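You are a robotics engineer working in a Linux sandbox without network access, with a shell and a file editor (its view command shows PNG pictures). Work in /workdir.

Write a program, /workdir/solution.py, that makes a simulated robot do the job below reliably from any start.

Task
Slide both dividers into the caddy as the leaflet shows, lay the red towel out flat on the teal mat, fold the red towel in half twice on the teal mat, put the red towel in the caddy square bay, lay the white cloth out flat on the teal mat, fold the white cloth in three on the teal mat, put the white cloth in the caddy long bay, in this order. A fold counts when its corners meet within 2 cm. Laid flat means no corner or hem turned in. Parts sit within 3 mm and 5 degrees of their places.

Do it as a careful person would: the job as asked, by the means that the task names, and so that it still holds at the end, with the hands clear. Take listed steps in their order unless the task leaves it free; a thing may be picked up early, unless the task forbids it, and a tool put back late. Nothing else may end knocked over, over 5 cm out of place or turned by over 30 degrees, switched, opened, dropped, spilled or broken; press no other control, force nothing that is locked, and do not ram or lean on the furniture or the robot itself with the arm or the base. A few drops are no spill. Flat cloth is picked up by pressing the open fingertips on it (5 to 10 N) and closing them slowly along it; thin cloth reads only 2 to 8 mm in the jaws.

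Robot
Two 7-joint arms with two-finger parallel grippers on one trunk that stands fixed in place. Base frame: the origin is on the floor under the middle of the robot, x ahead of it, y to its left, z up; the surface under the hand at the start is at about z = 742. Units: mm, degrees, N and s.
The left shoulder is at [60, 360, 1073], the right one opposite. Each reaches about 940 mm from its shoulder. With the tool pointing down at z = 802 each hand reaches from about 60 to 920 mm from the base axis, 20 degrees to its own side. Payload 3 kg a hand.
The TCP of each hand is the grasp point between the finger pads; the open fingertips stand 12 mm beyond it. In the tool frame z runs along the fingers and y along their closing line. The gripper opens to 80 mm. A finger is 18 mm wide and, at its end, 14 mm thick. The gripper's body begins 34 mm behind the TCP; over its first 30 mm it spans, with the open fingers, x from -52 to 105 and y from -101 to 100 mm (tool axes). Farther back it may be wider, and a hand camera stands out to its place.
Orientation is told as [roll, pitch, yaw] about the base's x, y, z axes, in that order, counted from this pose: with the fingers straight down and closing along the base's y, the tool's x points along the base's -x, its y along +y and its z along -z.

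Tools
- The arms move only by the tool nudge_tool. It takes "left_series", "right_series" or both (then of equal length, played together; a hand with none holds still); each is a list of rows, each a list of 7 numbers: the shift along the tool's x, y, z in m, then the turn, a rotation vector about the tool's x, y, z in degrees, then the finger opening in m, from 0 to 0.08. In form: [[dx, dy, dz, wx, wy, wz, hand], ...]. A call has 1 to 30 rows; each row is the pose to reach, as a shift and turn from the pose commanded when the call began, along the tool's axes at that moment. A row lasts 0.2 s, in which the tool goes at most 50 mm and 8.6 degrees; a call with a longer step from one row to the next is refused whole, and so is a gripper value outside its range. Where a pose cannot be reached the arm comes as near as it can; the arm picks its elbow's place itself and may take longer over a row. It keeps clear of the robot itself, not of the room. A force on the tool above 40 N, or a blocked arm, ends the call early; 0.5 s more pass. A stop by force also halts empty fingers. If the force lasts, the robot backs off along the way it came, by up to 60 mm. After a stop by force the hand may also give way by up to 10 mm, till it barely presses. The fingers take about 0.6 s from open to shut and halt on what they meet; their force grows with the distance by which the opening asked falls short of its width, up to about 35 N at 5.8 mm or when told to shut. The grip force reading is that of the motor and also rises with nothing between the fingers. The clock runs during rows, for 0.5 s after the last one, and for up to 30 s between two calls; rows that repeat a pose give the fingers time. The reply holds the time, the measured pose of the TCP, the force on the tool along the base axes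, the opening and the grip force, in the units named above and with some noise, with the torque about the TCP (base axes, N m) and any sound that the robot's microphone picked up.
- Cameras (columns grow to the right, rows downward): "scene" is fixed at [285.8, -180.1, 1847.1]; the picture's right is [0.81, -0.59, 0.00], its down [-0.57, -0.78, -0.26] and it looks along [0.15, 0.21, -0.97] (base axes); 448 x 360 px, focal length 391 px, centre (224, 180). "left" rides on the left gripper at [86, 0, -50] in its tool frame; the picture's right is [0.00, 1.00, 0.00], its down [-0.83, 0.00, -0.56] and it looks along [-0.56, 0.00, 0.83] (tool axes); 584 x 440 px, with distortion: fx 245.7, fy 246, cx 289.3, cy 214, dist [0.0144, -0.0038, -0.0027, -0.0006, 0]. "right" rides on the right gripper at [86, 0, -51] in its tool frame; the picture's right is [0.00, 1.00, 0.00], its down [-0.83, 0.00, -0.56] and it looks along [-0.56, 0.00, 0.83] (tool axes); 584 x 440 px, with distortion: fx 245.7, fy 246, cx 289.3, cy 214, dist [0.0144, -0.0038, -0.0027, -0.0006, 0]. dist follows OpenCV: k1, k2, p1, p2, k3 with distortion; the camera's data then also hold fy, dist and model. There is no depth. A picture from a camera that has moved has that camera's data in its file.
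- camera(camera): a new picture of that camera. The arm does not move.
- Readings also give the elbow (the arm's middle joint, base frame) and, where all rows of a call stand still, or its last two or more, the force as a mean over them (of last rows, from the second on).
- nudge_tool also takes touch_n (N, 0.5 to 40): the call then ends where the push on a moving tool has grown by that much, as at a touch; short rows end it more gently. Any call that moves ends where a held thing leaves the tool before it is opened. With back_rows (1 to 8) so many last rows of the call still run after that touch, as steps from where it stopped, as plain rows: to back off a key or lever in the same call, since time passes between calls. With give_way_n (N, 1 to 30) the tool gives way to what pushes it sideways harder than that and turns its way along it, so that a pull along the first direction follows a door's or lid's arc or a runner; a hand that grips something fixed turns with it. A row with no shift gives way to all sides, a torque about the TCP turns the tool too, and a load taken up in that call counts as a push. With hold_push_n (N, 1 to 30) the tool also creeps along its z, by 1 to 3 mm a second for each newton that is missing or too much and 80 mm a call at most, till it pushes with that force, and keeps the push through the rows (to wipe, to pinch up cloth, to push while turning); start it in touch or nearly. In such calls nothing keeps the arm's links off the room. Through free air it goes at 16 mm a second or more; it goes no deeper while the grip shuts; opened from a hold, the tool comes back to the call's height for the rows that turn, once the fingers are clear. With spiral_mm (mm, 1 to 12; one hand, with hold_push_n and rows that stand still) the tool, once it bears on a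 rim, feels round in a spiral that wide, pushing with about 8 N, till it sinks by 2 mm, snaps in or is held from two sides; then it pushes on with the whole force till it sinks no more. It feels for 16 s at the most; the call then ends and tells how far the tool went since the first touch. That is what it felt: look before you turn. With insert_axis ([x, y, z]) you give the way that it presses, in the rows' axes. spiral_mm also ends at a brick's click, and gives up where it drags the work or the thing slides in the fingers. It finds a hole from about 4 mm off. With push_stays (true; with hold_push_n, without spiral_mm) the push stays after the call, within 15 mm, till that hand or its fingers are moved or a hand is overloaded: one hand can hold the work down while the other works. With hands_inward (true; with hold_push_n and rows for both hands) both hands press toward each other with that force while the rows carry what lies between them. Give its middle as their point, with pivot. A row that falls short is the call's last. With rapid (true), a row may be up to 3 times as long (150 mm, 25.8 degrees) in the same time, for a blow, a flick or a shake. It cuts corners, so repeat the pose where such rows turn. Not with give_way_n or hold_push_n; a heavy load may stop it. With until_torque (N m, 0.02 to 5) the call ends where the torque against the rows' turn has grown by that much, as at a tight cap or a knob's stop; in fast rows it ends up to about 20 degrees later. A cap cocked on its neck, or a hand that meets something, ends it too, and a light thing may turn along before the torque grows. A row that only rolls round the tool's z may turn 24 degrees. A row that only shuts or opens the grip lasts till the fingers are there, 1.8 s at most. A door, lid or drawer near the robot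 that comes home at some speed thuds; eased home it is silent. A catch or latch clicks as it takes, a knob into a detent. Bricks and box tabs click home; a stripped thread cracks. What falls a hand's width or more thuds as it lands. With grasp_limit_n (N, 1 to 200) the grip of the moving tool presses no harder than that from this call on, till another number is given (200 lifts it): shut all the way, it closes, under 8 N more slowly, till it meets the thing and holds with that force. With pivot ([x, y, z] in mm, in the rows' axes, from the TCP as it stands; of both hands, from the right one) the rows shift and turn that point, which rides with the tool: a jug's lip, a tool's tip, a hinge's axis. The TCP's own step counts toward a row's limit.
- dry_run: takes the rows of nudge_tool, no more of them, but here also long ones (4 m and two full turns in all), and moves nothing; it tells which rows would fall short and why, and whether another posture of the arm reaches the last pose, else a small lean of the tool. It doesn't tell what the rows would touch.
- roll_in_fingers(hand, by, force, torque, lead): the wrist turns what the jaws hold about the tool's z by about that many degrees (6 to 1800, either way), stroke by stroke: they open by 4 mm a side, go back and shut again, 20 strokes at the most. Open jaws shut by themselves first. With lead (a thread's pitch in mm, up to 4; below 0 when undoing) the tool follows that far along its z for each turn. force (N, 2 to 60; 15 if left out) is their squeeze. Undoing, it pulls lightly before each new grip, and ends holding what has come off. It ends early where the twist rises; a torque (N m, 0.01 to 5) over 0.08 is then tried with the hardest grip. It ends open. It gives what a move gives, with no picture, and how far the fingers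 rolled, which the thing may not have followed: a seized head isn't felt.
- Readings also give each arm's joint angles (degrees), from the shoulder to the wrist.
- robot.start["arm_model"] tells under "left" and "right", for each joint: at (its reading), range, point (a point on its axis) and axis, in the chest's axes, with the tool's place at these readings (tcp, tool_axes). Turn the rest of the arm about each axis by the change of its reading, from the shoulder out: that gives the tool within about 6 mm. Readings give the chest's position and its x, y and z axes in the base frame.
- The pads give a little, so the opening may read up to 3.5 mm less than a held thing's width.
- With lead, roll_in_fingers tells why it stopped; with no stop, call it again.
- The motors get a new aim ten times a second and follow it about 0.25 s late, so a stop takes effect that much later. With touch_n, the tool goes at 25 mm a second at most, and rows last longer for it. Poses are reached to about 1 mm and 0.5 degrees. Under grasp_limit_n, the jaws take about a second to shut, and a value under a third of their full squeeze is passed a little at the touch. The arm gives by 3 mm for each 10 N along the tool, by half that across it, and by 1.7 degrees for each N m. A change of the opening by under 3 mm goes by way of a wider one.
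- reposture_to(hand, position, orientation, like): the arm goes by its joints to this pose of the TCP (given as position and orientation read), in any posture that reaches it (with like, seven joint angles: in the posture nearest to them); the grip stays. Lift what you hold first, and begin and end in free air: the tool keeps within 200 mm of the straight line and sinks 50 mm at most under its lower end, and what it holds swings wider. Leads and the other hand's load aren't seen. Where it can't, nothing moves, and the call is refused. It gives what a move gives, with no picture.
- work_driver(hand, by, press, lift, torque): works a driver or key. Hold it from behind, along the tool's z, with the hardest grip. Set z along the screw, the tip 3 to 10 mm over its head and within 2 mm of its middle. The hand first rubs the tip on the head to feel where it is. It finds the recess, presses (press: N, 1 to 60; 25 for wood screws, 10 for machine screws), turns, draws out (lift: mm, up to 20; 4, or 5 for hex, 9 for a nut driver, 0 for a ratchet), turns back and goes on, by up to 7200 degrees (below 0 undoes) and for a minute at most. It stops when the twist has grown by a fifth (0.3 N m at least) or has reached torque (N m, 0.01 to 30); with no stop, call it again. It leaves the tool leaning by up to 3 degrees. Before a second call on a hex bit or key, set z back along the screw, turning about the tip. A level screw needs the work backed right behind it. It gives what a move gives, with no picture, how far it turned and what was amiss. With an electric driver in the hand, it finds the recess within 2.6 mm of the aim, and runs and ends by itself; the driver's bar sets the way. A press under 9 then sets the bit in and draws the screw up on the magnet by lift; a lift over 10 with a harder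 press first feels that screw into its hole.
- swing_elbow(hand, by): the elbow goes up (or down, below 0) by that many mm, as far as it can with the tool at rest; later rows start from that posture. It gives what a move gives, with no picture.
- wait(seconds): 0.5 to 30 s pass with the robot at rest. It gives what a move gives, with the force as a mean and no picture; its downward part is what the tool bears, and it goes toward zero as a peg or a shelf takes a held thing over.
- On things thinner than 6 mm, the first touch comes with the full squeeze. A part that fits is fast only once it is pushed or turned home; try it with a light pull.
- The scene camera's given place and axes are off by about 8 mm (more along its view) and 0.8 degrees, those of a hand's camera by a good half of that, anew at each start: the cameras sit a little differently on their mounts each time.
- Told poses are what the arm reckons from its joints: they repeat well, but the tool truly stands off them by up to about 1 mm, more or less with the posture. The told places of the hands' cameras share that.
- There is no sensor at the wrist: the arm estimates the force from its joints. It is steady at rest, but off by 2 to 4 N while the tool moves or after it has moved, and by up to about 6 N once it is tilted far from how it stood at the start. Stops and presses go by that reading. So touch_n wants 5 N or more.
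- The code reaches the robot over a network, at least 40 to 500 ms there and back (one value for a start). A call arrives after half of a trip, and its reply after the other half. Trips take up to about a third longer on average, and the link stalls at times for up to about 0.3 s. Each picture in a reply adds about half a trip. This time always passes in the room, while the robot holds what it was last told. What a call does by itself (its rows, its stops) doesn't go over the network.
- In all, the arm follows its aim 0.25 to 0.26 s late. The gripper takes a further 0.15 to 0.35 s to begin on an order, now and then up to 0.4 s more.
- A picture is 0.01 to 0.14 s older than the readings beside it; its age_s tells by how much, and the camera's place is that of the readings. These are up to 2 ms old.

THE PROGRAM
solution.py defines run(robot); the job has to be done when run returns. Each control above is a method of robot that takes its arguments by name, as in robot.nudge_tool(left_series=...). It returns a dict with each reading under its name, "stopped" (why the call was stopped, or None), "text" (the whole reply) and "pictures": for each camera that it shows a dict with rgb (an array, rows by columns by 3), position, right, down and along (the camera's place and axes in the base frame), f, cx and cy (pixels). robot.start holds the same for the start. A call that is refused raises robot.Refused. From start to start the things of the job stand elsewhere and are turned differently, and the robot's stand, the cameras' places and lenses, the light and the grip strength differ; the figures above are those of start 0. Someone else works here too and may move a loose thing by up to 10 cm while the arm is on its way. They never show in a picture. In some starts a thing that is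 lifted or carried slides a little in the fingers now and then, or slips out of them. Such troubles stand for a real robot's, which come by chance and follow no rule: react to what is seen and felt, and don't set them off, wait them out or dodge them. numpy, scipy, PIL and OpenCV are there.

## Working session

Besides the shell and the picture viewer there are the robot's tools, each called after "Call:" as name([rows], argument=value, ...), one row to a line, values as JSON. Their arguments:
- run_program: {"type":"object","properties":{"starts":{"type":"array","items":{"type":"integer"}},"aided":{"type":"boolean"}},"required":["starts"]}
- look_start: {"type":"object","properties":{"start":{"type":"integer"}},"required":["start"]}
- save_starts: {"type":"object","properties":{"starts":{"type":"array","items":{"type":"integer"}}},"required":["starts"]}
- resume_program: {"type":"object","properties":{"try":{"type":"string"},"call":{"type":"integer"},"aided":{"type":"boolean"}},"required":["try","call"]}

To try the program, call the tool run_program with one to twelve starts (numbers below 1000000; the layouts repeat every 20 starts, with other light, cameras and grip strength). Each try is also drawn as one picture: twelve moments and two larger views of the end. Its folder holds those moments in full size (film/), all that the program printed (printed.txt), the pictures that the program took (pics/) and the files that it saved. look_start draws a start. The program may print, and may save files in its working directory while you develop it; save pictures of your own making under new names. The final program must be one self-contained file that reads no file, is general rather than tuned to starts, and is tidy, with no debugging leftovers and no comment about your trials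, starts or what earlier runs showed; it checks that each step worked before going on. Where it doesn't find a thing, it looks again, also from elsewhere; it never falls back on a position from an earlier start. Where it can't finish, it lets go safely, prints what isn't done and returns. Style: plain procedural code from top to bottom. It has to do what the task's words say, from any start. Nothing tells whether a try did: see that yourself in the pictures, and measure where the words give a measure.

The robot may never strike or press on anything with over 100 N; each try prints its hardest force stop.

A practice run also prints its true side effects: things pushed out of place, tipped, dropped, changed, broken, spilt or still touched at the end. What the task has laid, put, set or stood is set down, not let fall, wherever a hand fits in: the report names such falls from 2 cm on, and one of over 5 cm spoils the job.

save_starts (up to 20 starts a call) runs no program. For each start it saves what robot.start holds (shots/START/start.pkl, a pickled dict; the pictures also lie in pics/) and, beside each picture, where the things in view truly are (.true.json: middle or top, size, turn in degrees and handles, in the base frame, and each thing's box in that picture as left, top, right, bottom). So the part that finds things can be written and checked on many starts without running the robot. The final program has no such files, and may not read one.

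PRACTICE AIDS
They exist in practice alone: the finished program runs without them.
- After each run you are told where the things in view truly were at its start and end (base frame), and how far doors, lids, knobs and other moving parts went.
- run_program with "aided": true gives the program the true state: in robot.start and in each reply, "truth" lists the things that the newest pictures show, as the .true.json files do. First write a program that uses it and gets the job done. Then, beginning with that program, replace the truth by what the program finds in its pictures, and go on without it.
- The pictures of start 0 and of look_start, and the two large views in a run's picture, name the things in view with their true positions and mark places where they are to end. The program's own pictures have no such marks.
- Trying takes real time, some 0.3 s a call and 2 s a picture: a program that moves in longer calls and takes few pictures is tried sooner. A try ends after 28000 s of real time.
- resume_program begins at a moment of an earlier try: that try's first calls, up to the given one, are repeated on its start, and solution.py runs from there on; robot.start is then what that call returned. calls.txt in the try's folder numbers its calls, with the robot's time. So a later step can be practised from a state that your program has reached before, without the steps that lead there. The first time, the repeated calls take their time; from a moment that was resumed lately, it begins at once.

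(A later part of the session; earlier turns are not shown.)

Call:
run_program(starts=[0,2,3,5,6,9,10,11,4,12,14,16], aided=true)

```text
start 0: the program ran to its end; ended at 290 s after 121 calls; force stops 0; side effects: none; picture: runs/039_start0/film.png
truly, at the start (base frame, mm): long divider middle [510.0, 476.0, 769.0], turned -90.0 degrees; short divider middle [510.0, 417.0, 769.0], turned -90.0 degrees; red towel middle [449.0, 309.0, 756.0], its own corners [[382.0, 377.0, 753.0], [386.0, 242.0, 742.0], [508.0, 230.0, 749.0], [533.0, 359.0, 741.0]], 31% lying open; teal mat top [525.0, 40.0, 742.0], turned -90.0 degrees; caddy square bay top [457.0, -232.0, 744.0], turned -90.0 degrees; white cloth middle [624.0, 300.0, 755.0], its own corners [[575.0, 381.0, 741.0], [577.0, 242.0, 741.0], [705.0, 211.0, 741.0], [681.0, 391.0, 741.0]], 36% lying open; caddy long bay top [510.0, -382.0, 744.0], turned -90.0 degrees; caddy middle [510.0, -295.0, 760.0], turned -90.0 degrees; leaflet middle [883.0, -29.0, 873.0], turned -98.0 degrees
truly, at the end (base frame, mm): long divider middle [510.0, 476.0, 769.0], turned -90.0 degrees; short divider middle [510.0, 417.0, 769.0], turned -90.0 degrees; red towel middle [549.0, 51.0, 753.0], its own corners [[494.0, 121.0, 743.0], [503.0, 117.0, 743.0], [545.0, 115.0, 743.0], [479.0, 90.0, 749.0]], 26% lying open; teal mat top [525.0, 40.0, 742.0], turned -90.0 degrees; caddy square bay top [457.0, -232.0, 744.0], turned -90.0 degrees; white cloth middle [624.0, 300.0, 755.0], its own corners [[575.0, 381.0, 741.0], [577.0, 242.0, 741.0], [705.0, 211.0, 741.0], [681.0, 391.0, 741.0]], 36% lying open; caddy long bay top [510.0, -382.0, 744.0], turned -90.0 degrees; caddy middle [510.0, -295.0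, 760.0], turned -90.0 degrees; leaflet middle [883.0, -29.0, 873.0], turned -98.0 degrees

start 2: the program ran to its end; ended at 285 s after 132 calls; force stops 0; side effects: none; picture: runs/039_start2/film.png
truly, at the start (base frame, mm): long divider middle [510.0, 476.0, 769.0], turned -90.0 degrees; short divider middle [510.0, 417.0, 769.0], turned -90.0 degrees; red towel middle [449.0, 310.0, 756.0], its own corners [[382.0, 377.0, 753.0], [386.0, 243.0, 742.0], [508.0, 230.0, 749.0], [533.0, 359.0, 741.0]], 31% lying open; teal mat top [525.0, 40.0, 742.0], turned -90.0 degrees; caddy square bay top [458.0, -232.0, 744.0], turned -90.0 degrees; white cloth middle [624.0, 300.0, 755.0], its own corners [[575.0, 381.0, 741.0], [577.0, 242.0, 741.0], [705.0, 212.0, 741.0], [681.0, 391.0, 741.0]], 36% lying open; caddy long bay top [510.0, -382.0, 744.0], turned -90.0 degrees; caddy middle [510.0, -295.0, 760.0], turned -90.0 degrees
truly, at the end (base frame, mm): long divider middle [510.0, 476.0, 769.0], turned -90.0 degrees; short divider middle [510.0, 417.0, 769.0], turned -90.0 degrees; red towel middle [532.0, 27.0, 753.0], its own corners [[447.0, 18.0, 743.0], [501.0, 9.0, 743.0], [493.0, 104.0, 743.0], [472.0, 112.0, 747.0]], 32% lying open; teal mat top [525.0, 40.0, 742.0], turned -90.0 degrees; caddy square bay top [458.0, -232.0, 744.0], turned -90.0 degrees; white cloth middle [624.0, 300.0, 755.0], its own corners [[575.0, 381.0, 741.0], [577.0, 242.0, 741.0], [705.0, 212.0, 741.0], [681.0, 391.0, 741.0]], 36% lying open; caddy long bay top [510.0, -382.0, 744.0], turned -90.0 degrees; caddy middle [510.0, -295.0, 760.0], turned -90.0 degrees; leaflet middle [861.0, 28.0, 873.0], turned -104.0 degrees

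start 3: the program ran to its end; ended at 305 s after 148 calls; force stops 5, the hardest at 40 N; side effects: wipe towel is still touched; picture: runs/039_start3/film.png
truly, at the start (base frame, mm): long divider middle [510.0, 476.0, 769.0], turned -90.0 degrees; short divider middle [510.0, 417.0, 769.0], turned -90.0 degrees; red towel middle [449.0, 309.0, 756.0], its own corners [[382.0, 377.0, 753.0], [386.0, 242.0, 742.0], [508.0, 230.0, 749.0], [533.0, 359.0, 741.0]], 31% lying open; teal mat top [525.0, 40.0, 742.0], turned -90.0 degrees; caddy square bay top [457.0, -232.0, 744.0], turned -90.0 degrees; white cloth middle [624.0, 300.0, 755.0], its own corners [[575.0, 381.0, 741.0], [577.0, 242.0, 741.0], [705.0, 211.0, 741.0], [681.0, 391.0, 741.0]], 36% lying open; caddy long bay top [510.0, -382.0, 744.0], turned -90.0 degrees; caddy middle [510.0, -295.0, 760.0], turned -90.0 degrees; leaflet middle [865.0, 2.0, 873.0], turned -102.0 degrees; stock carton middle [915.0, 500.0, 795.0], turned -94.0 degrees
truly, at the end (base frame, mm): long divider middle [510.0, 476.0, 769.0], turned -90.0 degrees; short divider middle [510.0, 417.0, 769.0], turned -90.0 degrees; red towel middle [536.0, 47.0, 751.0], its own corners [[438.0, 138.0, 743.0], [661.0, 42.0, 743.0], [667.0, 46.0, 749.0], [473.0, 154.0, 743.0]], 48% lying open; teal mat top [525.0, 40.0, 742.0], turned -90.0 degrees; white cloth middle [624.0, 300.0, 755.0], its own corners [[575.0, 381.0, 741.0], [577.0, 242.0, 741.0], [705.0, 211.0, 741.0], [681.0, 391.0, 741.0]], 36% lying open; caddy long bay top [510.0, -382.0, 744.0], turned -90.0 degrees; leaflet middle [865.0, 2.0, 873.0], turned -102.0 degrees; caddy middle [510.0, -295.0, 760.0], turned -90.0 degrees
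FAILED the cloth slipped out of the fingers

start 5: the program ran to its end; ended at 296 s after 131 calls; force stops 2, the hardest at 40 N; side effects: none; picture: runs/039_start5/film.png
truly, at the start (base frame, mm): long divider middle [510.0, 476.0, 769.0], turned -90.0 degrees; short divider middle [510.0, 417.0, 769.0], turned -90.0 degrees; red towel middle [449.0, 310.0, 756.0], its own corners [[382.0, 377.0, 753.0], [386.0, 243.0, 742.0], [508.0, 230.0, 749.0], [533.0, 359.0, 741.0]], 31% lying open; teal mat top [525.0, 40.0, 742.0], turned -90.0 degrees; caddy square bay top [458.0, -232.0, 744.0], turned -90.0 degrees; white cloth middle [624.0, 300.0, 755.0], its own corners [[575.0, 381.0, 741.0], [577.0, 242.0, 741.0], [705.0, 212.0, 741.0], [681.0, 391.0, 741.0]], 36% lying open; caddy long bay top [510.0, -382.0, 744.0], turned -90.0 degrees; caddy middle [510.0, -295.0, 760.0], turned -90.0 degrees; leaflet middle [880.0, 42.0, 873.0], turned -87.0 degrees
truly, at the end (base frame, mm): long divider middle [510.0, 476.0, 769.0], turned -90.0 degrees; short divider middle [510.0, 417.0, 769.0], turned -90.0 degrees; red towel middle [537.0, 7.0, 758.0], its own corners [[455.0, -19.0, 743.0], [507.0, -50.0, 743.0], [483.0, 77.0, 743.0], [484.0, 67.0, 743.0]], 29% lying open; teal mat top [525.0, 40.0, 742.0], turned -90.0 degrees; caddy square bay top [458.0, -232.0, 744.0], turned -90.0 degrees; white cloth middle [624.0, 300.0, 755.0], its own corners [[575.0, 381.0, 741.0], [577.0, 242.0, 741.0], [705.0, 212.0, 741.0], [681.0, 391.0, 741.0]], 36% lying open; caddy long bay top [510.0, -382.0, 744.0], turned -90.0 degrees; caddy middle [510.0, -295.0, 760.0], turned -90.0 degrees; leaflet middle [880.0, 42.0, 873.0], turned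 -87.0 degrees

start 6: the program ran to its end; ended at 267 s after 119 calls; force stops 0; side effects: wipe towel is still touched; picture: runs/039_start6/film.png
truly, at the start (base frame, mm): long divider middle [510.0, 476.0, 769.0], turned -90.0 degrees; short divider middle [510.0, 417.0, 769.0], turned -90.0 degrees; red towel middle [449.0, 309.0, 756.0], its own corners [[382.0, 377.0, 753.0], [386.0, 242.0, 742.0], [508.0, 230.0, 749.0], [533.0, 359.0, 741.0]], 31% lying open; teal mat top [525.0, 40.0, 742.0], turned -90.0 degrees; caddy square bay top [457.0, -232.0, 744.0], turned -90.0 degrees; white cloth middle [624.0, 300.0, 755.0], its own corners [[575.0, 381.0, 741.0], [577.0, 242.0, 741.0], [705.0, 211.0, 741.0], [681.0, 391.0, 741.0]], 36% lying open; caddy long bay top [510.0, -382.0, 744.0], turned -90.0 degrees; leaflet middle [825.0, 55.0, 873.0], turned -90.0 degrees; caddy middle [510.0, -295.0, 760.0], turned -90.0 degrees
truly, at the end (base frame, mm): long divider middle [510.0, 476.0, 769.0], turned -90.0 degrees; short divider middle [510.0, 417.0, 769.0], turned -90.0 degrees; red towel middle [534.0, 47.0, 749.0], its own corners [[454.0, 158.0, 743.0], [666.0, 60.0, 743.0], [652.0, 57.0, 746.0], [464.0, 137.0, 747.0]], 46% lying open; teal mat top [525.0, 40.0, 742.0], turned -90.0 degrees; white cloth middle [624.0, 300.0, 755.0], its own corners [[575.0, 381.0, 741.0], [577.0, 242.0, 741.0], [705.0, 211.0, 741.0], [681.0, 391.0, 741.0]], 36% lying open; leaflet middle [825.0, 55.0, 873.0], turned -90.0 degrees; caddy middle [510.0, -295.0, 760.0], turned -90.0 degrees
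FAILED the cloth slipped out of the fingers

start 9: the program ran to its end; ended at 247 s after 110 calls; force stops 4, the hardest at 40 N; side effects: wipe towel is still touched; picture: runs/039_start9/film.png
truly, at the start (base frame, mm): long divider middle [510.0, 476.0, 769.0], turned -90.0 degrees; short divider middle [510.0, 417.0, 769.0], turned -90.0 degrees; red towel middle [449.0, 309.0, 756.0], its own corners [[382.0, 377.0, 753.0], [386.0, 242.0, 742.0], [508.0, 230.0, 749.0], [533.0, 359.0, 741.0]], 31% lying open; teal mat top [525.0, 40.0, 742.0], turned -90.0 degrees; caddy square bay top [457.0, -232.0, 744.0], turned -90.0 degrees; white cloth middle [624.0, 300.0, 755.0], its own corners [[575.0, 381.0, 741.0], [577.0, 242.0, 741.0], [705.0, 211.0, 741.0], [681.0, 391.0, 741.0]], 36% lying open; caddy long bay top [510.0, -382.0, 744.0], turned -90.0 degrees; leaflet middle [867.0, -61.0, 873.0], turned -94.0 degrees; caddy middle [510.0, -295.0, 760.0], turned -90.0 degrees
truly, at the end (base frame, mm): long divider middle [510.0, 476.0, 769.0], turned -90.0 degrees; short divider middle [510.0, 417.0, 769.0], turned -90.0 degrees; red towel middle [539.0, 47.0, 751.0], its own corners [[450.0, 155.0, 743.0], [676.0, 39.0, 745.0], [661.0, 28.0, 746.0], [459.0, 148.0, 748.0]], 46% lying open; teal mat top [525.0, 40.0, 742.0], turned -90.0 degrees; caddy square bay top [457.0, -232.0, 744.0], turned -90.0 degrees; white cloth middle [624.0, 300.0, 755.0], its own corners [[575.0, 381.0, 741.0], [577.0, 242.0, 741.0], [705.0, 211.0, 741.0], [681.0, 391.0, 741.0]], 36% lying open; caddy long bay top [510.0, -382.0, 744.0], turned -90.0 degrees; caddy middle [510.0, -295.0, 760.0], turned -90.0 degrees; leaflet middle [867.0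, -61.0, 873.0], turned -94.0 degrees
FAILED the cloth slipped out of the fingers

start 10: the program ran to its end; ended at 311 s after 135 calls; force stops 1, the hardest at 40 N; side effects: wipe towel is still touched; picture: runs/039_start10/film.png
truly, at the start (base frame, mm): long divider middle [510.0, 476.0, 769.0], turned -90.0 degrees; short divider middle [510.0, 417.0, 769.0], turned -90.0 degrees; red towel middle [449.0, 309.0, 756.0], its own corners [[382.0, 377.0, 753.0], [386.0, 242.0, 742.0], [508.0, 230.0, 749.0], [533.0, 359.0, 741.0]], 31% lying open; teal mat top [525.0, 40.0, 742.0], turned -90.0 degrees; caddy square bay top [457.0, -232.0, 744.0], turned -90.0 degrees; white cloth middle [624.0, 300.0, 755.0], its own corners [[575.0, 381.0, 741.0], [577.0, 242.0, 741.0], [705.0, 211.0, 741.0], [681.0, 391.0, 741.0]], 36% lying open; caddy long bay top [510.0, -382.0, 744.0], turned -90.0 degrees; caddy middle [510.0, -295.0, 760.0], turned -90.0 degrees; stock carton middle [915.0, 500.0, 795.0], turned -94.0 degrees
truly, at the end (base frame, mm): long divider middle [510.0, 476.0, 769.0], turned -90.0 degrees; short divider middle [510.0, 417.0, 769.0], turned -90.0 degrees; red towel middle [528.0, 32.0, 747.0], its own corners [[443.0, 151.0, 743.0], [666.0, 26.0, 746.0], [646.0, 17.0, 745.0], [456.0, 131.0, 747.0]], 46% lying open; teal mat top [525.0, 40.0, 742.0], turned -90.0 degrees; white cloth middle [624.0, 300.0, 755.0], its own corners [[575.0, 381.0, 741.0], [577.0, 242.0, 741.0], [705.0, 211.0, 741.0], [681.0, 391.0, 741.0]], 36% lying open; caddy long bay top [510.0, -382.0, 744.0], turned -90.0 degrees; caddy middle [510.0, -295.0, 760.0], turned -90.0 degrees; leaflet middle [810.0, -96.0, 873.0], turned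 -100.0 degrees
FAILED stopped in row 5 (right hand): the force on the tool passed its limit at 40 N (the readings are from after the stop); the commanded pose is now the measured one

start 11: the program ran to its end; ended at 274 s after 113 calls; force stops 5, the hardest at 40 N; side effects: wipe towel is still touched; picture: runs/039_start11/film.png
truly, at the start (base frame, mm): long divider middle [510.0, 476.0, 769.0], turned -90.0 degrees; short divider middle [510.0, 417.0, 769.0], turned -90.0 degrees; red towel middle [449.0, 310.0, 756.0], its own corners [[382.0, 377.0, 753.0], [386.0, 243.0, 742.0], [508.0, 230.0, 749.0], [533.0, 359.0, 741.0]], 31% lying open; teal mat top [525.0, 40.0, 742.0], turned -90.0 degrees; caddy square bay top [458.0, -232.0, 744.0], turned -90.0 degrees; white cloth middle [624.0, 300.0, 755.0], its own corners [[575.0, 381.0, 741.0], [577.0, 242.0, 741.0], [705.0, 212.0, 741.0], [681.0, 391.0, 741.0]], 36% lying open; caddy long bay top [510.0, -382.0, 744.0], turned -90.0 degrees; caddy middle [510.0, -295.0, 760.0], turned -90.0 degrees
truly, at the end (base frame, mm): long divider middle [510.0, 476.0, 769.0], turned -90.0 degrees; short divider middle [510.0, 417.0, 769.0], turned -90.0 degrees; red towel middle [534.0, 44.0, 748.0], its own corners [[445.0, 152.0, 743.0], [671.0, 32.0, 743.0], [649.0, 30.0, 751.0], [468.0, 131.0, 745.0]], 40% lying open; teal mat top [525.0, 40.0, 742.0], turned -90.0 degrees; caddy square bay top [458.0, -232.0, 744.0], turned -90.0 degrees; white cloth middle [624.0, 300.0, 755.0], its own corners [[575.0, 381.0, 741.0], [577.0, 242.0, 741.0], [705.0, 212.0, 741.0], [681.0, 391.0, 741.0]], 36% lying open; caddy long bay top [510.0, -382.0, 744.0], turned -90.0 degrees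; caddy middle [510.0, -295.0, 760.0], turned -90.0 degrees; leaflet middle [816.0, -131.0, 873.0], turned -101.0 degrees
FAILED the cloth slipped out of the fingers

start 4: the program ran to its end; ended at 310 s after 137 calls; force stops 3, the hardest at 40 N; side effects: wipe towel is still touched; picture: runs/039_start4/film.png
truly, at the start (base frame, mm): long divider middle [510.0, 476.0, 769.0], turned -90.0 degrees; short divider middle [510.0, 417.0, 769.0], turned -90.0 degrees; red towel middle [449.0, 310.0, 756.0], its own corners [[382.0, 377.0, 753.0], [386.0, 243.0, 742.0], [508.0, 230.0, 749.0], [533.0, 359.0, 741.0]], 31% lying open; teal mat top [525.0, 40.0, 742.0], turned -90.0 degrees; caddy square bay top [458.0, -232.0, 744.0], turned -90.0 degrees; white cloth middle [624.0, 300.0, 755.0], its own corners [[575.0, 381.0, 741.0], [577.0, 242.0, 741.0], [705.0, 212.0, 741.0], [681.0, 391.0, 741.0]], 36% lying open; caddy long bay top [510.0, -382.0, 744.0], turned -90.0 degrees; caddy middle [510.0, -295.0, 760.0], turned -90.0 degrees
truly, at the end (base frame, mm): long divider middle [510.0, 476.0, 769.0], turned -90.0 degrees; short divider middle [510.0, 417.0, 769.0], turned -90.0 degrees; red towel middle [537.0, 47.0, 750.0], its own corners [[447.0, 153.0, 746.0], [665.0, 31.0, 743.0], [654.0, 49.0, 758.0], [462.0, 143.0, 745.0]], 47% lying open; teal mat top [525.0, 40.0, 742.0], turned -90.0 degrees; caddy square bay top [458.0, -232.0, 744.0], turned -90.0 degrees; white cloth middle [624.0, 300.0, 755.0], its own corners [[575.0, 381.0, 741.0], [577.0, 242.0, 741.0], [705.0, 212.0, 741.0], [681.0, 391.0, 741.0]], 36% lying open; caddy long bay top [510.0, -382.0, 744.0], turned -90.0 degrees; caddy middle [510.0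, -295.0, 760.0], turned -90.0 degrees; leaflet middle [881.0, -134.0, 873.0], turned -95.0 degrees
FAILED the cloth slipped out of the fingers

start 12: the program ran to its end; ended at 278 s after 138 calls; force stops 3, the hardest at 40 N; side effects: wipe towel is still touched; picture: runs/039_start12/film.png
truly, at the start (base frame, mm): long divider middle [510.0, 476.0, 769.0], turned -90.0 degrees; short divider middle [510.0, 417.0, 769.0], turned -90.0 degrees; red towel middle [449.0, 309.0, 756.0], its own corners [[382.0, 377.0, 753.0], [386.0, 242.0, 742.0], [508.0, 230.0, 749.0], [533.0, 359.0, 741.0]], 31% lying open; teal mat top [525.0, 40.0, 742.0], turned -90.0 degrees; caddy square bay top [457.0, -232.0, 744.0], turned -90.0 degrees; white cloth middle [624.0, 300.0, 755.0], its own corners [[575.0, 381.0, 741.0], [577.0, 242.0, 741.0], [705.0, 211.0, 741.0], [681.0, 391.0, 741.0]], 36% lying open; caddy long bay top [510.0, -382.0, 744.0], turned -90.0 degrees; caddy middle [510.0, -295.0, 760.0], turned -90.0 degrees; leaflet middle [869.0, -6.0, 873.0], turned -98.0 degrees
truly, at the end (base frame, mm): long divider middle [510.0, 476.0, 769.0], turned -90.0 degrees; short divider middle [510.0, 417.0, 769.0], turned -90.0 degrees; red towel middle [532.0, 39.0, 750.0], its own corners [[438.0, 143.0, 743.0], [660.0, 16.0, 743.0], [664.0, 8.0, 746.0], [479.0, 155.0, 743.0]], 48% lying open; teal mat top [525.0, 40.0, 742.0], turned -90.0 degrees; caddy square bay top [457.0, -232.0, 744.0], turned -90.0 degrees; white cloth middle [624.0, 300.0, 755.0], its own corners [[575.0, 381.0, 741.0], [577.0, 242.0, 741.0], [705.0, 211.0, 741.0], [681.0, 391.0, 741.0]], 36% lying open; caddy long bay top [510.0, -382.0, 744.0],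 turned -90.0 degrees; leaflet middle [869.0, -6.0, 873.0], turned -98.0 degrees; caddy middle [510.0, -295.0, 760.0], turned -90.0 degrees
FAILED the cloth slipped out of the fingers

start 14: the program ran to its end; ended at 349 s after 175 calls; force stops 1, the hardest at 40 N; side effects: wipe towel is still touched; picture: runs/039_start14/film.png
truly, at the start (base frame, mm): long divider middle [510.0, 476.0, 769.0], turned -90.0 degrees; short divider middle [510.0, 417.0, 769.0], turned -90.0 degrees; red towel middle [449.0, 310.0, 756.0], its own corners [[382.0, 377.0, 753.0], [386.0, 243.0, 742.0], [508.0, 230.0, 749.0], [533.0, 359.0, 741.0]], 31% lying open; teal mat top [525.0, 40.0, 742.0], turned -90.0 degrees; caddy square bay top [458.0, -232.0, 744.0], turned -90.0 degrees; white cloth middle [624.0, 300.0, 755.0], its own corners [[575.0, 381.0, 741.0], [577.0, 242.0, 741.0], [705.0, 212.0, 741.0], [681.0, 391.0, 741.0]], 36% lying open; caddy long bay top [510.0, -382.0, 744.0], turned -90.0 degrees; caddy middle [510.0, -295.0, 760.0], turned -90.0 degrees; leaflet middle [870.0, -83.0, 873.0], turned -95.0 degrees
truly, at the end (base frame, mm): long divider middle [510.0, 476.0, 769.0], turned -90.0 degrees; short divider middle [510.0, 417.0, 769.0], turned -90.0 degrees; red towel middle [541.0, 52.0, 753.0], its own corners [[507.0, 169.0, 743.0], [497.0, 170.0, 743.0], [656.0, 28.0, 743.0], [648.0, 38.0, 754.0]], 42% lying open; teal mat top [525.0, 40.0, 742.0], turned -90.0 degrees; caddy square bay top [458.0, -232.0, 744.0], turned -90.0 degrees; white cloth middle [624.0, 300.0, 755.0], its own corners [[575.0, 381.0, 741.0], [577.0, 242.0, 741.0], [705.0, 212.0, 741.0], [681.0, 391.0, 741.0]], 36% lying open;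 caddy long bay top [510.0, -382.0, 744.0], turned -90.0 degrees; caddy middle [510.0, -295.0, 760.0], turned -90.0 degrees; leaflet middle [870.0, -83.0, 873.0], turned -95.0 degrees
FAILED the cloth slipped out of the fingers

start 16: the program ran to its end; ended at 316 s after 148 calls; force stops 4, the hardest at 40 N; side effects: wipe towel is still touched; picture: runs/039_start16/film.png
truly, at the start (base frame, mm): long divider middle [510.0, 476.0, 769.0], turned -90.0 degrees; short divider middle [510.0, 417.0, 769.0], turned -90.0 degrees; red towel middle [449.0, 310.0, 756.0], its own corners [[382.0, 377.0, 753.0], [386.0, 243.0, 742.0], [508.0, 230.0, 749.0], [533.0, 359.0, 741.0]], 31% lying open; teal mat top [525.0, 40.0, 742.0], turned -90.0 degrees; caddy square bay top [458.0, -232.0, 744.0], turned -90.0 degrees; white cloth middle [624.0, 300.0, 755.0], its own corners [[575.0, 381.0, 741.0], [577.0, 242.0, 741.0], [705.0, 212.0, 741.0], [681.0, 391.0, 741.0]], 36% lying open; caddy long bay top [510.0, -382.0, 744.0], turned -90.0 degrees; caddy middle [510.0, -295.0, 760.0], turned -90.0 degrees
truly, at the end (base frame, mm): long divider middle [510.0, 476.0, 769.0], turned -90.0 degrees; short divider middle [510.0, 417.0, 769.0], turned -90.0 degrees; red towel middle [535.0, 37.0, 752.0], its own corners [[438.0, 134.0, 743.0], [659.0, 19.0, 746.0], [662.0, 10.0, 752.0], [471.0, 146.0, 743.0]], 46% lying open; teal mat top [525.0, 40.0, 742.0], turned -90.0 degrees; caddy square bay top [458.0, -232.0, 744.0], turned -90.0 degrees; white cloth middle [624.0, 300.0, 755.0], its own corners [[575.0, 381.0, 741.0], [577.0, 242.0, 741.0], [705.0, 212.0, 741.0], [681.0, 391.0, 741.0]], 36% lying open; caddy long bay top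 [510.0, -382.0, 744.0], turned -90.0 degrees; caddy middle [510.0, -295.0, 760.0], turned -90.0 degrees; leaflet middle [886.0, -8.0, 873.0], turned -93.0 degrees
FAILED the cloth slipped out of the fingers
```

```bash
cd /workdir; python3 dev/brief.py 039 | sed 's/\[15[0-9]x15[^]]*\]//' | cut -c1-300; S=128 N=14 python3 /tmp/g.py 39; python3 - <<'E'
import cv2,numpy as np
im=cv2.imread('/workdir/v/a.png'); im=im[:,:130*7]; h=im.shape[0]//130; n=(h+1)//2
a=im[:130*n]; b=np.zeros_like(a); b[:im.shape[0]-130*n]=im[130*n:]
cv2.imwrite('/workdir/v/a.png',np.hstack([a,b]))
E
```

```text
0 
  red{low:7}  LAY (2.8 3.0) W118 [269x192g26a65 70%] LAY (2.2 2.4) [258x258g8a93 100%] j (2.4 2.8) 
   far-near [[1,1],[2,-3]] F1 264x136g11a48 miss [5 6] flat[2 4] G97.3 (4.0 2.2) 
   F2 137x131g17a24 max 71/71 [[0,0,1],[9,-4,1],[51,-6,1],[-15,-31,7]] top 774.0
2 
  red{low:13}  LAY (2.9 4.3) W117 [273x186g24a66 69%] LAY (2.9 2.5) [260x255g16a92 100%] SMOOTH [263x263g13a96 100%] (1.8 2.5) W117 
   far-near [[-3,19],[3,-10]] F1 265x134g17a48 miss [11 20] flat[11 20] G101.5 STOP:row 3 (left hand): the arm was blocked (arm near the other arm); (1.8 2.2) 
   F2 164x157g34a29 max 107/107 [[0,0,1],[54,-9,1],[46,86,1],[25,94,5]] top 784.0
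3 
  red{wides:(28,72)}  LAY (3.1 3.4) W120 j [259x184g48a56 60%] LAY (2.5 2.7) [262x252g21a91 97%] SMOOTH [267x261g26a96 100%] LAY (2.5 2.5) [265x251g21a91 96%] (2.7 2.9) 
   far-near [[21,2],[17,32]] F1 273x145g18a53 miss [24 37] flat[22 37] G108.7 STOP:row 4 (right hand): the arm was blocked (forearm on the other ar STOP:row 1 (left hand): the arm was blocked (arm near the other arm); j j j j (0.0 2.2) FAILED the cloth slipped out of the fingers
4 
  red{wides:(44,72),low:14,fore:3}  LAY j (2.5 4.0) W118 [251x182g75a48 52%] LAY (2.8 4.0) [262x224g52a65 69%] LAY j j (2.0 2.0) [266x262g16a94 99%] (2.8 3.0) 
   far-near [[0,25],[3,-4]] F1 268x137g17a49 miss [ 6 27] flat[ 6 26] G98.5 j (0.0 2.5) FAILED the cloth slipped out of the fingers
5 
  red{wides:(44,78)}  LAY (2.8 3.5) W127 [272x184g33a61 65%] LAY (2.5 2.5) [263x249g16a90 97%] SMOOTH [266x260g14a95 100%] (2.8 2.8) 
   far-near [[6,-1],[10,21]] F1 273x135g21a48 miss [ 7 24] flat[ 7 24] G100.0 STOP:row 2 (left hand): the arm was blocked (forearm on the other arm j j (2.0 2.2) 
   F2 181x148g52a27 max 129/129 [[0,0,1],[52,-31,1],[28,96,1],[29,86,1]] top 791.0
6 
  red{wides:(36,64)}  LAY (2.4 3.3) W120 [251x200g29a65 68%] LAY (2.4 2.7) [258x253g12a90 94%] SMOOTH [269x260g12a96 100%] (2.7 2.7) 
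   far-near [[-1,-1],[1,-9]] F1 268x135g14a48 miss [ 3 10] flat[2 9] G98.8 j STOP:row 2 (left hand): the arm was blocked (arm near the other arm); (0.0 2.1) FAILED the cloth slipped out of the fingers
9 
  red{wides:(28,60),again:26.0}  LAY (3.0 3.2) W120 [261x188g46a58 61%] LAY (1.9 2.5) [261x260g12a94 100%] (2.8 2.8) 
   far-near [[0,2],[0,-2]] F1 268x137g14a49 miss [3 8] flat[3 3] G99.0 j j j j (0.0 2.2) FAILED the cloth slipped out of the fingers
10 
  red{again:40.0}  LAY (2.5 7.1) W122 [263x184g27a63 67%] LAY (2.7 2.7) [266x248g11a90 95%] SMOOTH [266x263g13a96 100%] j j STOP:row 6 (left hand): the held thing left the tool; the commanded p (0.0 2.7) TROUBLE the fingers did not catch the cloth [268x246g27a88 94%] (2.5 2.7) 
   far-near [[12,-15],[14,-4]] F1 271x132g14a49 miss [16 20] flat[16 20] G99.0 STOP:row 3 (left hand): the arm was blocked (forearm on the other arm STOP:row 1 (left hand): the arm was blocked (forearm on the other arm j j j j j STOP:row 5 (right hand): the force on the tool passed its limit at 40 F
11 
  red{again:0}  LAY (2.6 3.3) W116 [256x231g93a61 64%] LAY (2.6 2.6) [264x251g10a90 97%] SMOOTH [265x263g13a96 100%] (2.6 2.6) 
   far-near [[-1,1],[5,-5]] F1 267x137g12a49 miss [6 8] flat[2 8] G99.3 STOP:row 2 (left hand): the arm was blocked (forearm on the other arm j j j j j FAILED the cloth slipped out of the fingers
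12 
  red{wides:(32,66),slide:24}  LAY (3.0 3.0) W122 [269x192g28a67 72%] LAY (2.6 2.6) [268x245g23a89 95%] SMOOTH [270x258g18a94 100%] (0.0 2.4) TROUBLE the fingers did not catch the cloth [267x248g22a86 92%] (2.4 2.7) 
   far-near [[21,-1],[26,30]] F1 278x142g26a51 miss [22 40] flat[22 40] G103.5 j j STOP:row 2 (left hand): the arm was blocked (arm near the other arm); j j j (0.0 2.1) FAILED the cloth slipped out of the fingers
14 
  red{wides:(36,78),again:34.0,low:14,high:30}  LAY (2.6 3.8) W118 [250x183g64a48 52%] LAY (2.6 3.8) [254x238g57a64 68%] FETCH (2.2) [240x164g78a38 42%] LAY (2.8 2.8) [253x251g144a55 59%] LAY j (2.6 2.0) [263x260g22a90 97%] (2.4 2.8) 
   far-near [[-2,5],[-10,1]] F1 269x134g13a47 miss [11 13] flat[ 6 11] G97.7 STOP:row 2 (left hand): the arm was blocked (arm near the other arm); STOP:row 7 (left hand): the arm was blocked (forearm on the other arm j (0.0 2.2) FAILED the cloth slipped out of the fingers
16 
  red{wide2:64.0}  LAY (3.0 3.3) W118 [261x185g44a59 63%] LAY (2.6 3.0) [262x253g15a91 99%] SMOOTH [269x259g24a95 100%] LAY (2.6 2.6) [262x253g11a91 97%] j (3.0 2.6) 
   far-near [[13,15],[17,28]] F1 273x146g19a54 miss [21 33] flat[21 33] G112.6 STOP:row 2 (left hand): the arm was blocked (arm near the other arm); j j j j (0.0 3.0) FAILED the cloth slipped out of the fingers
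```

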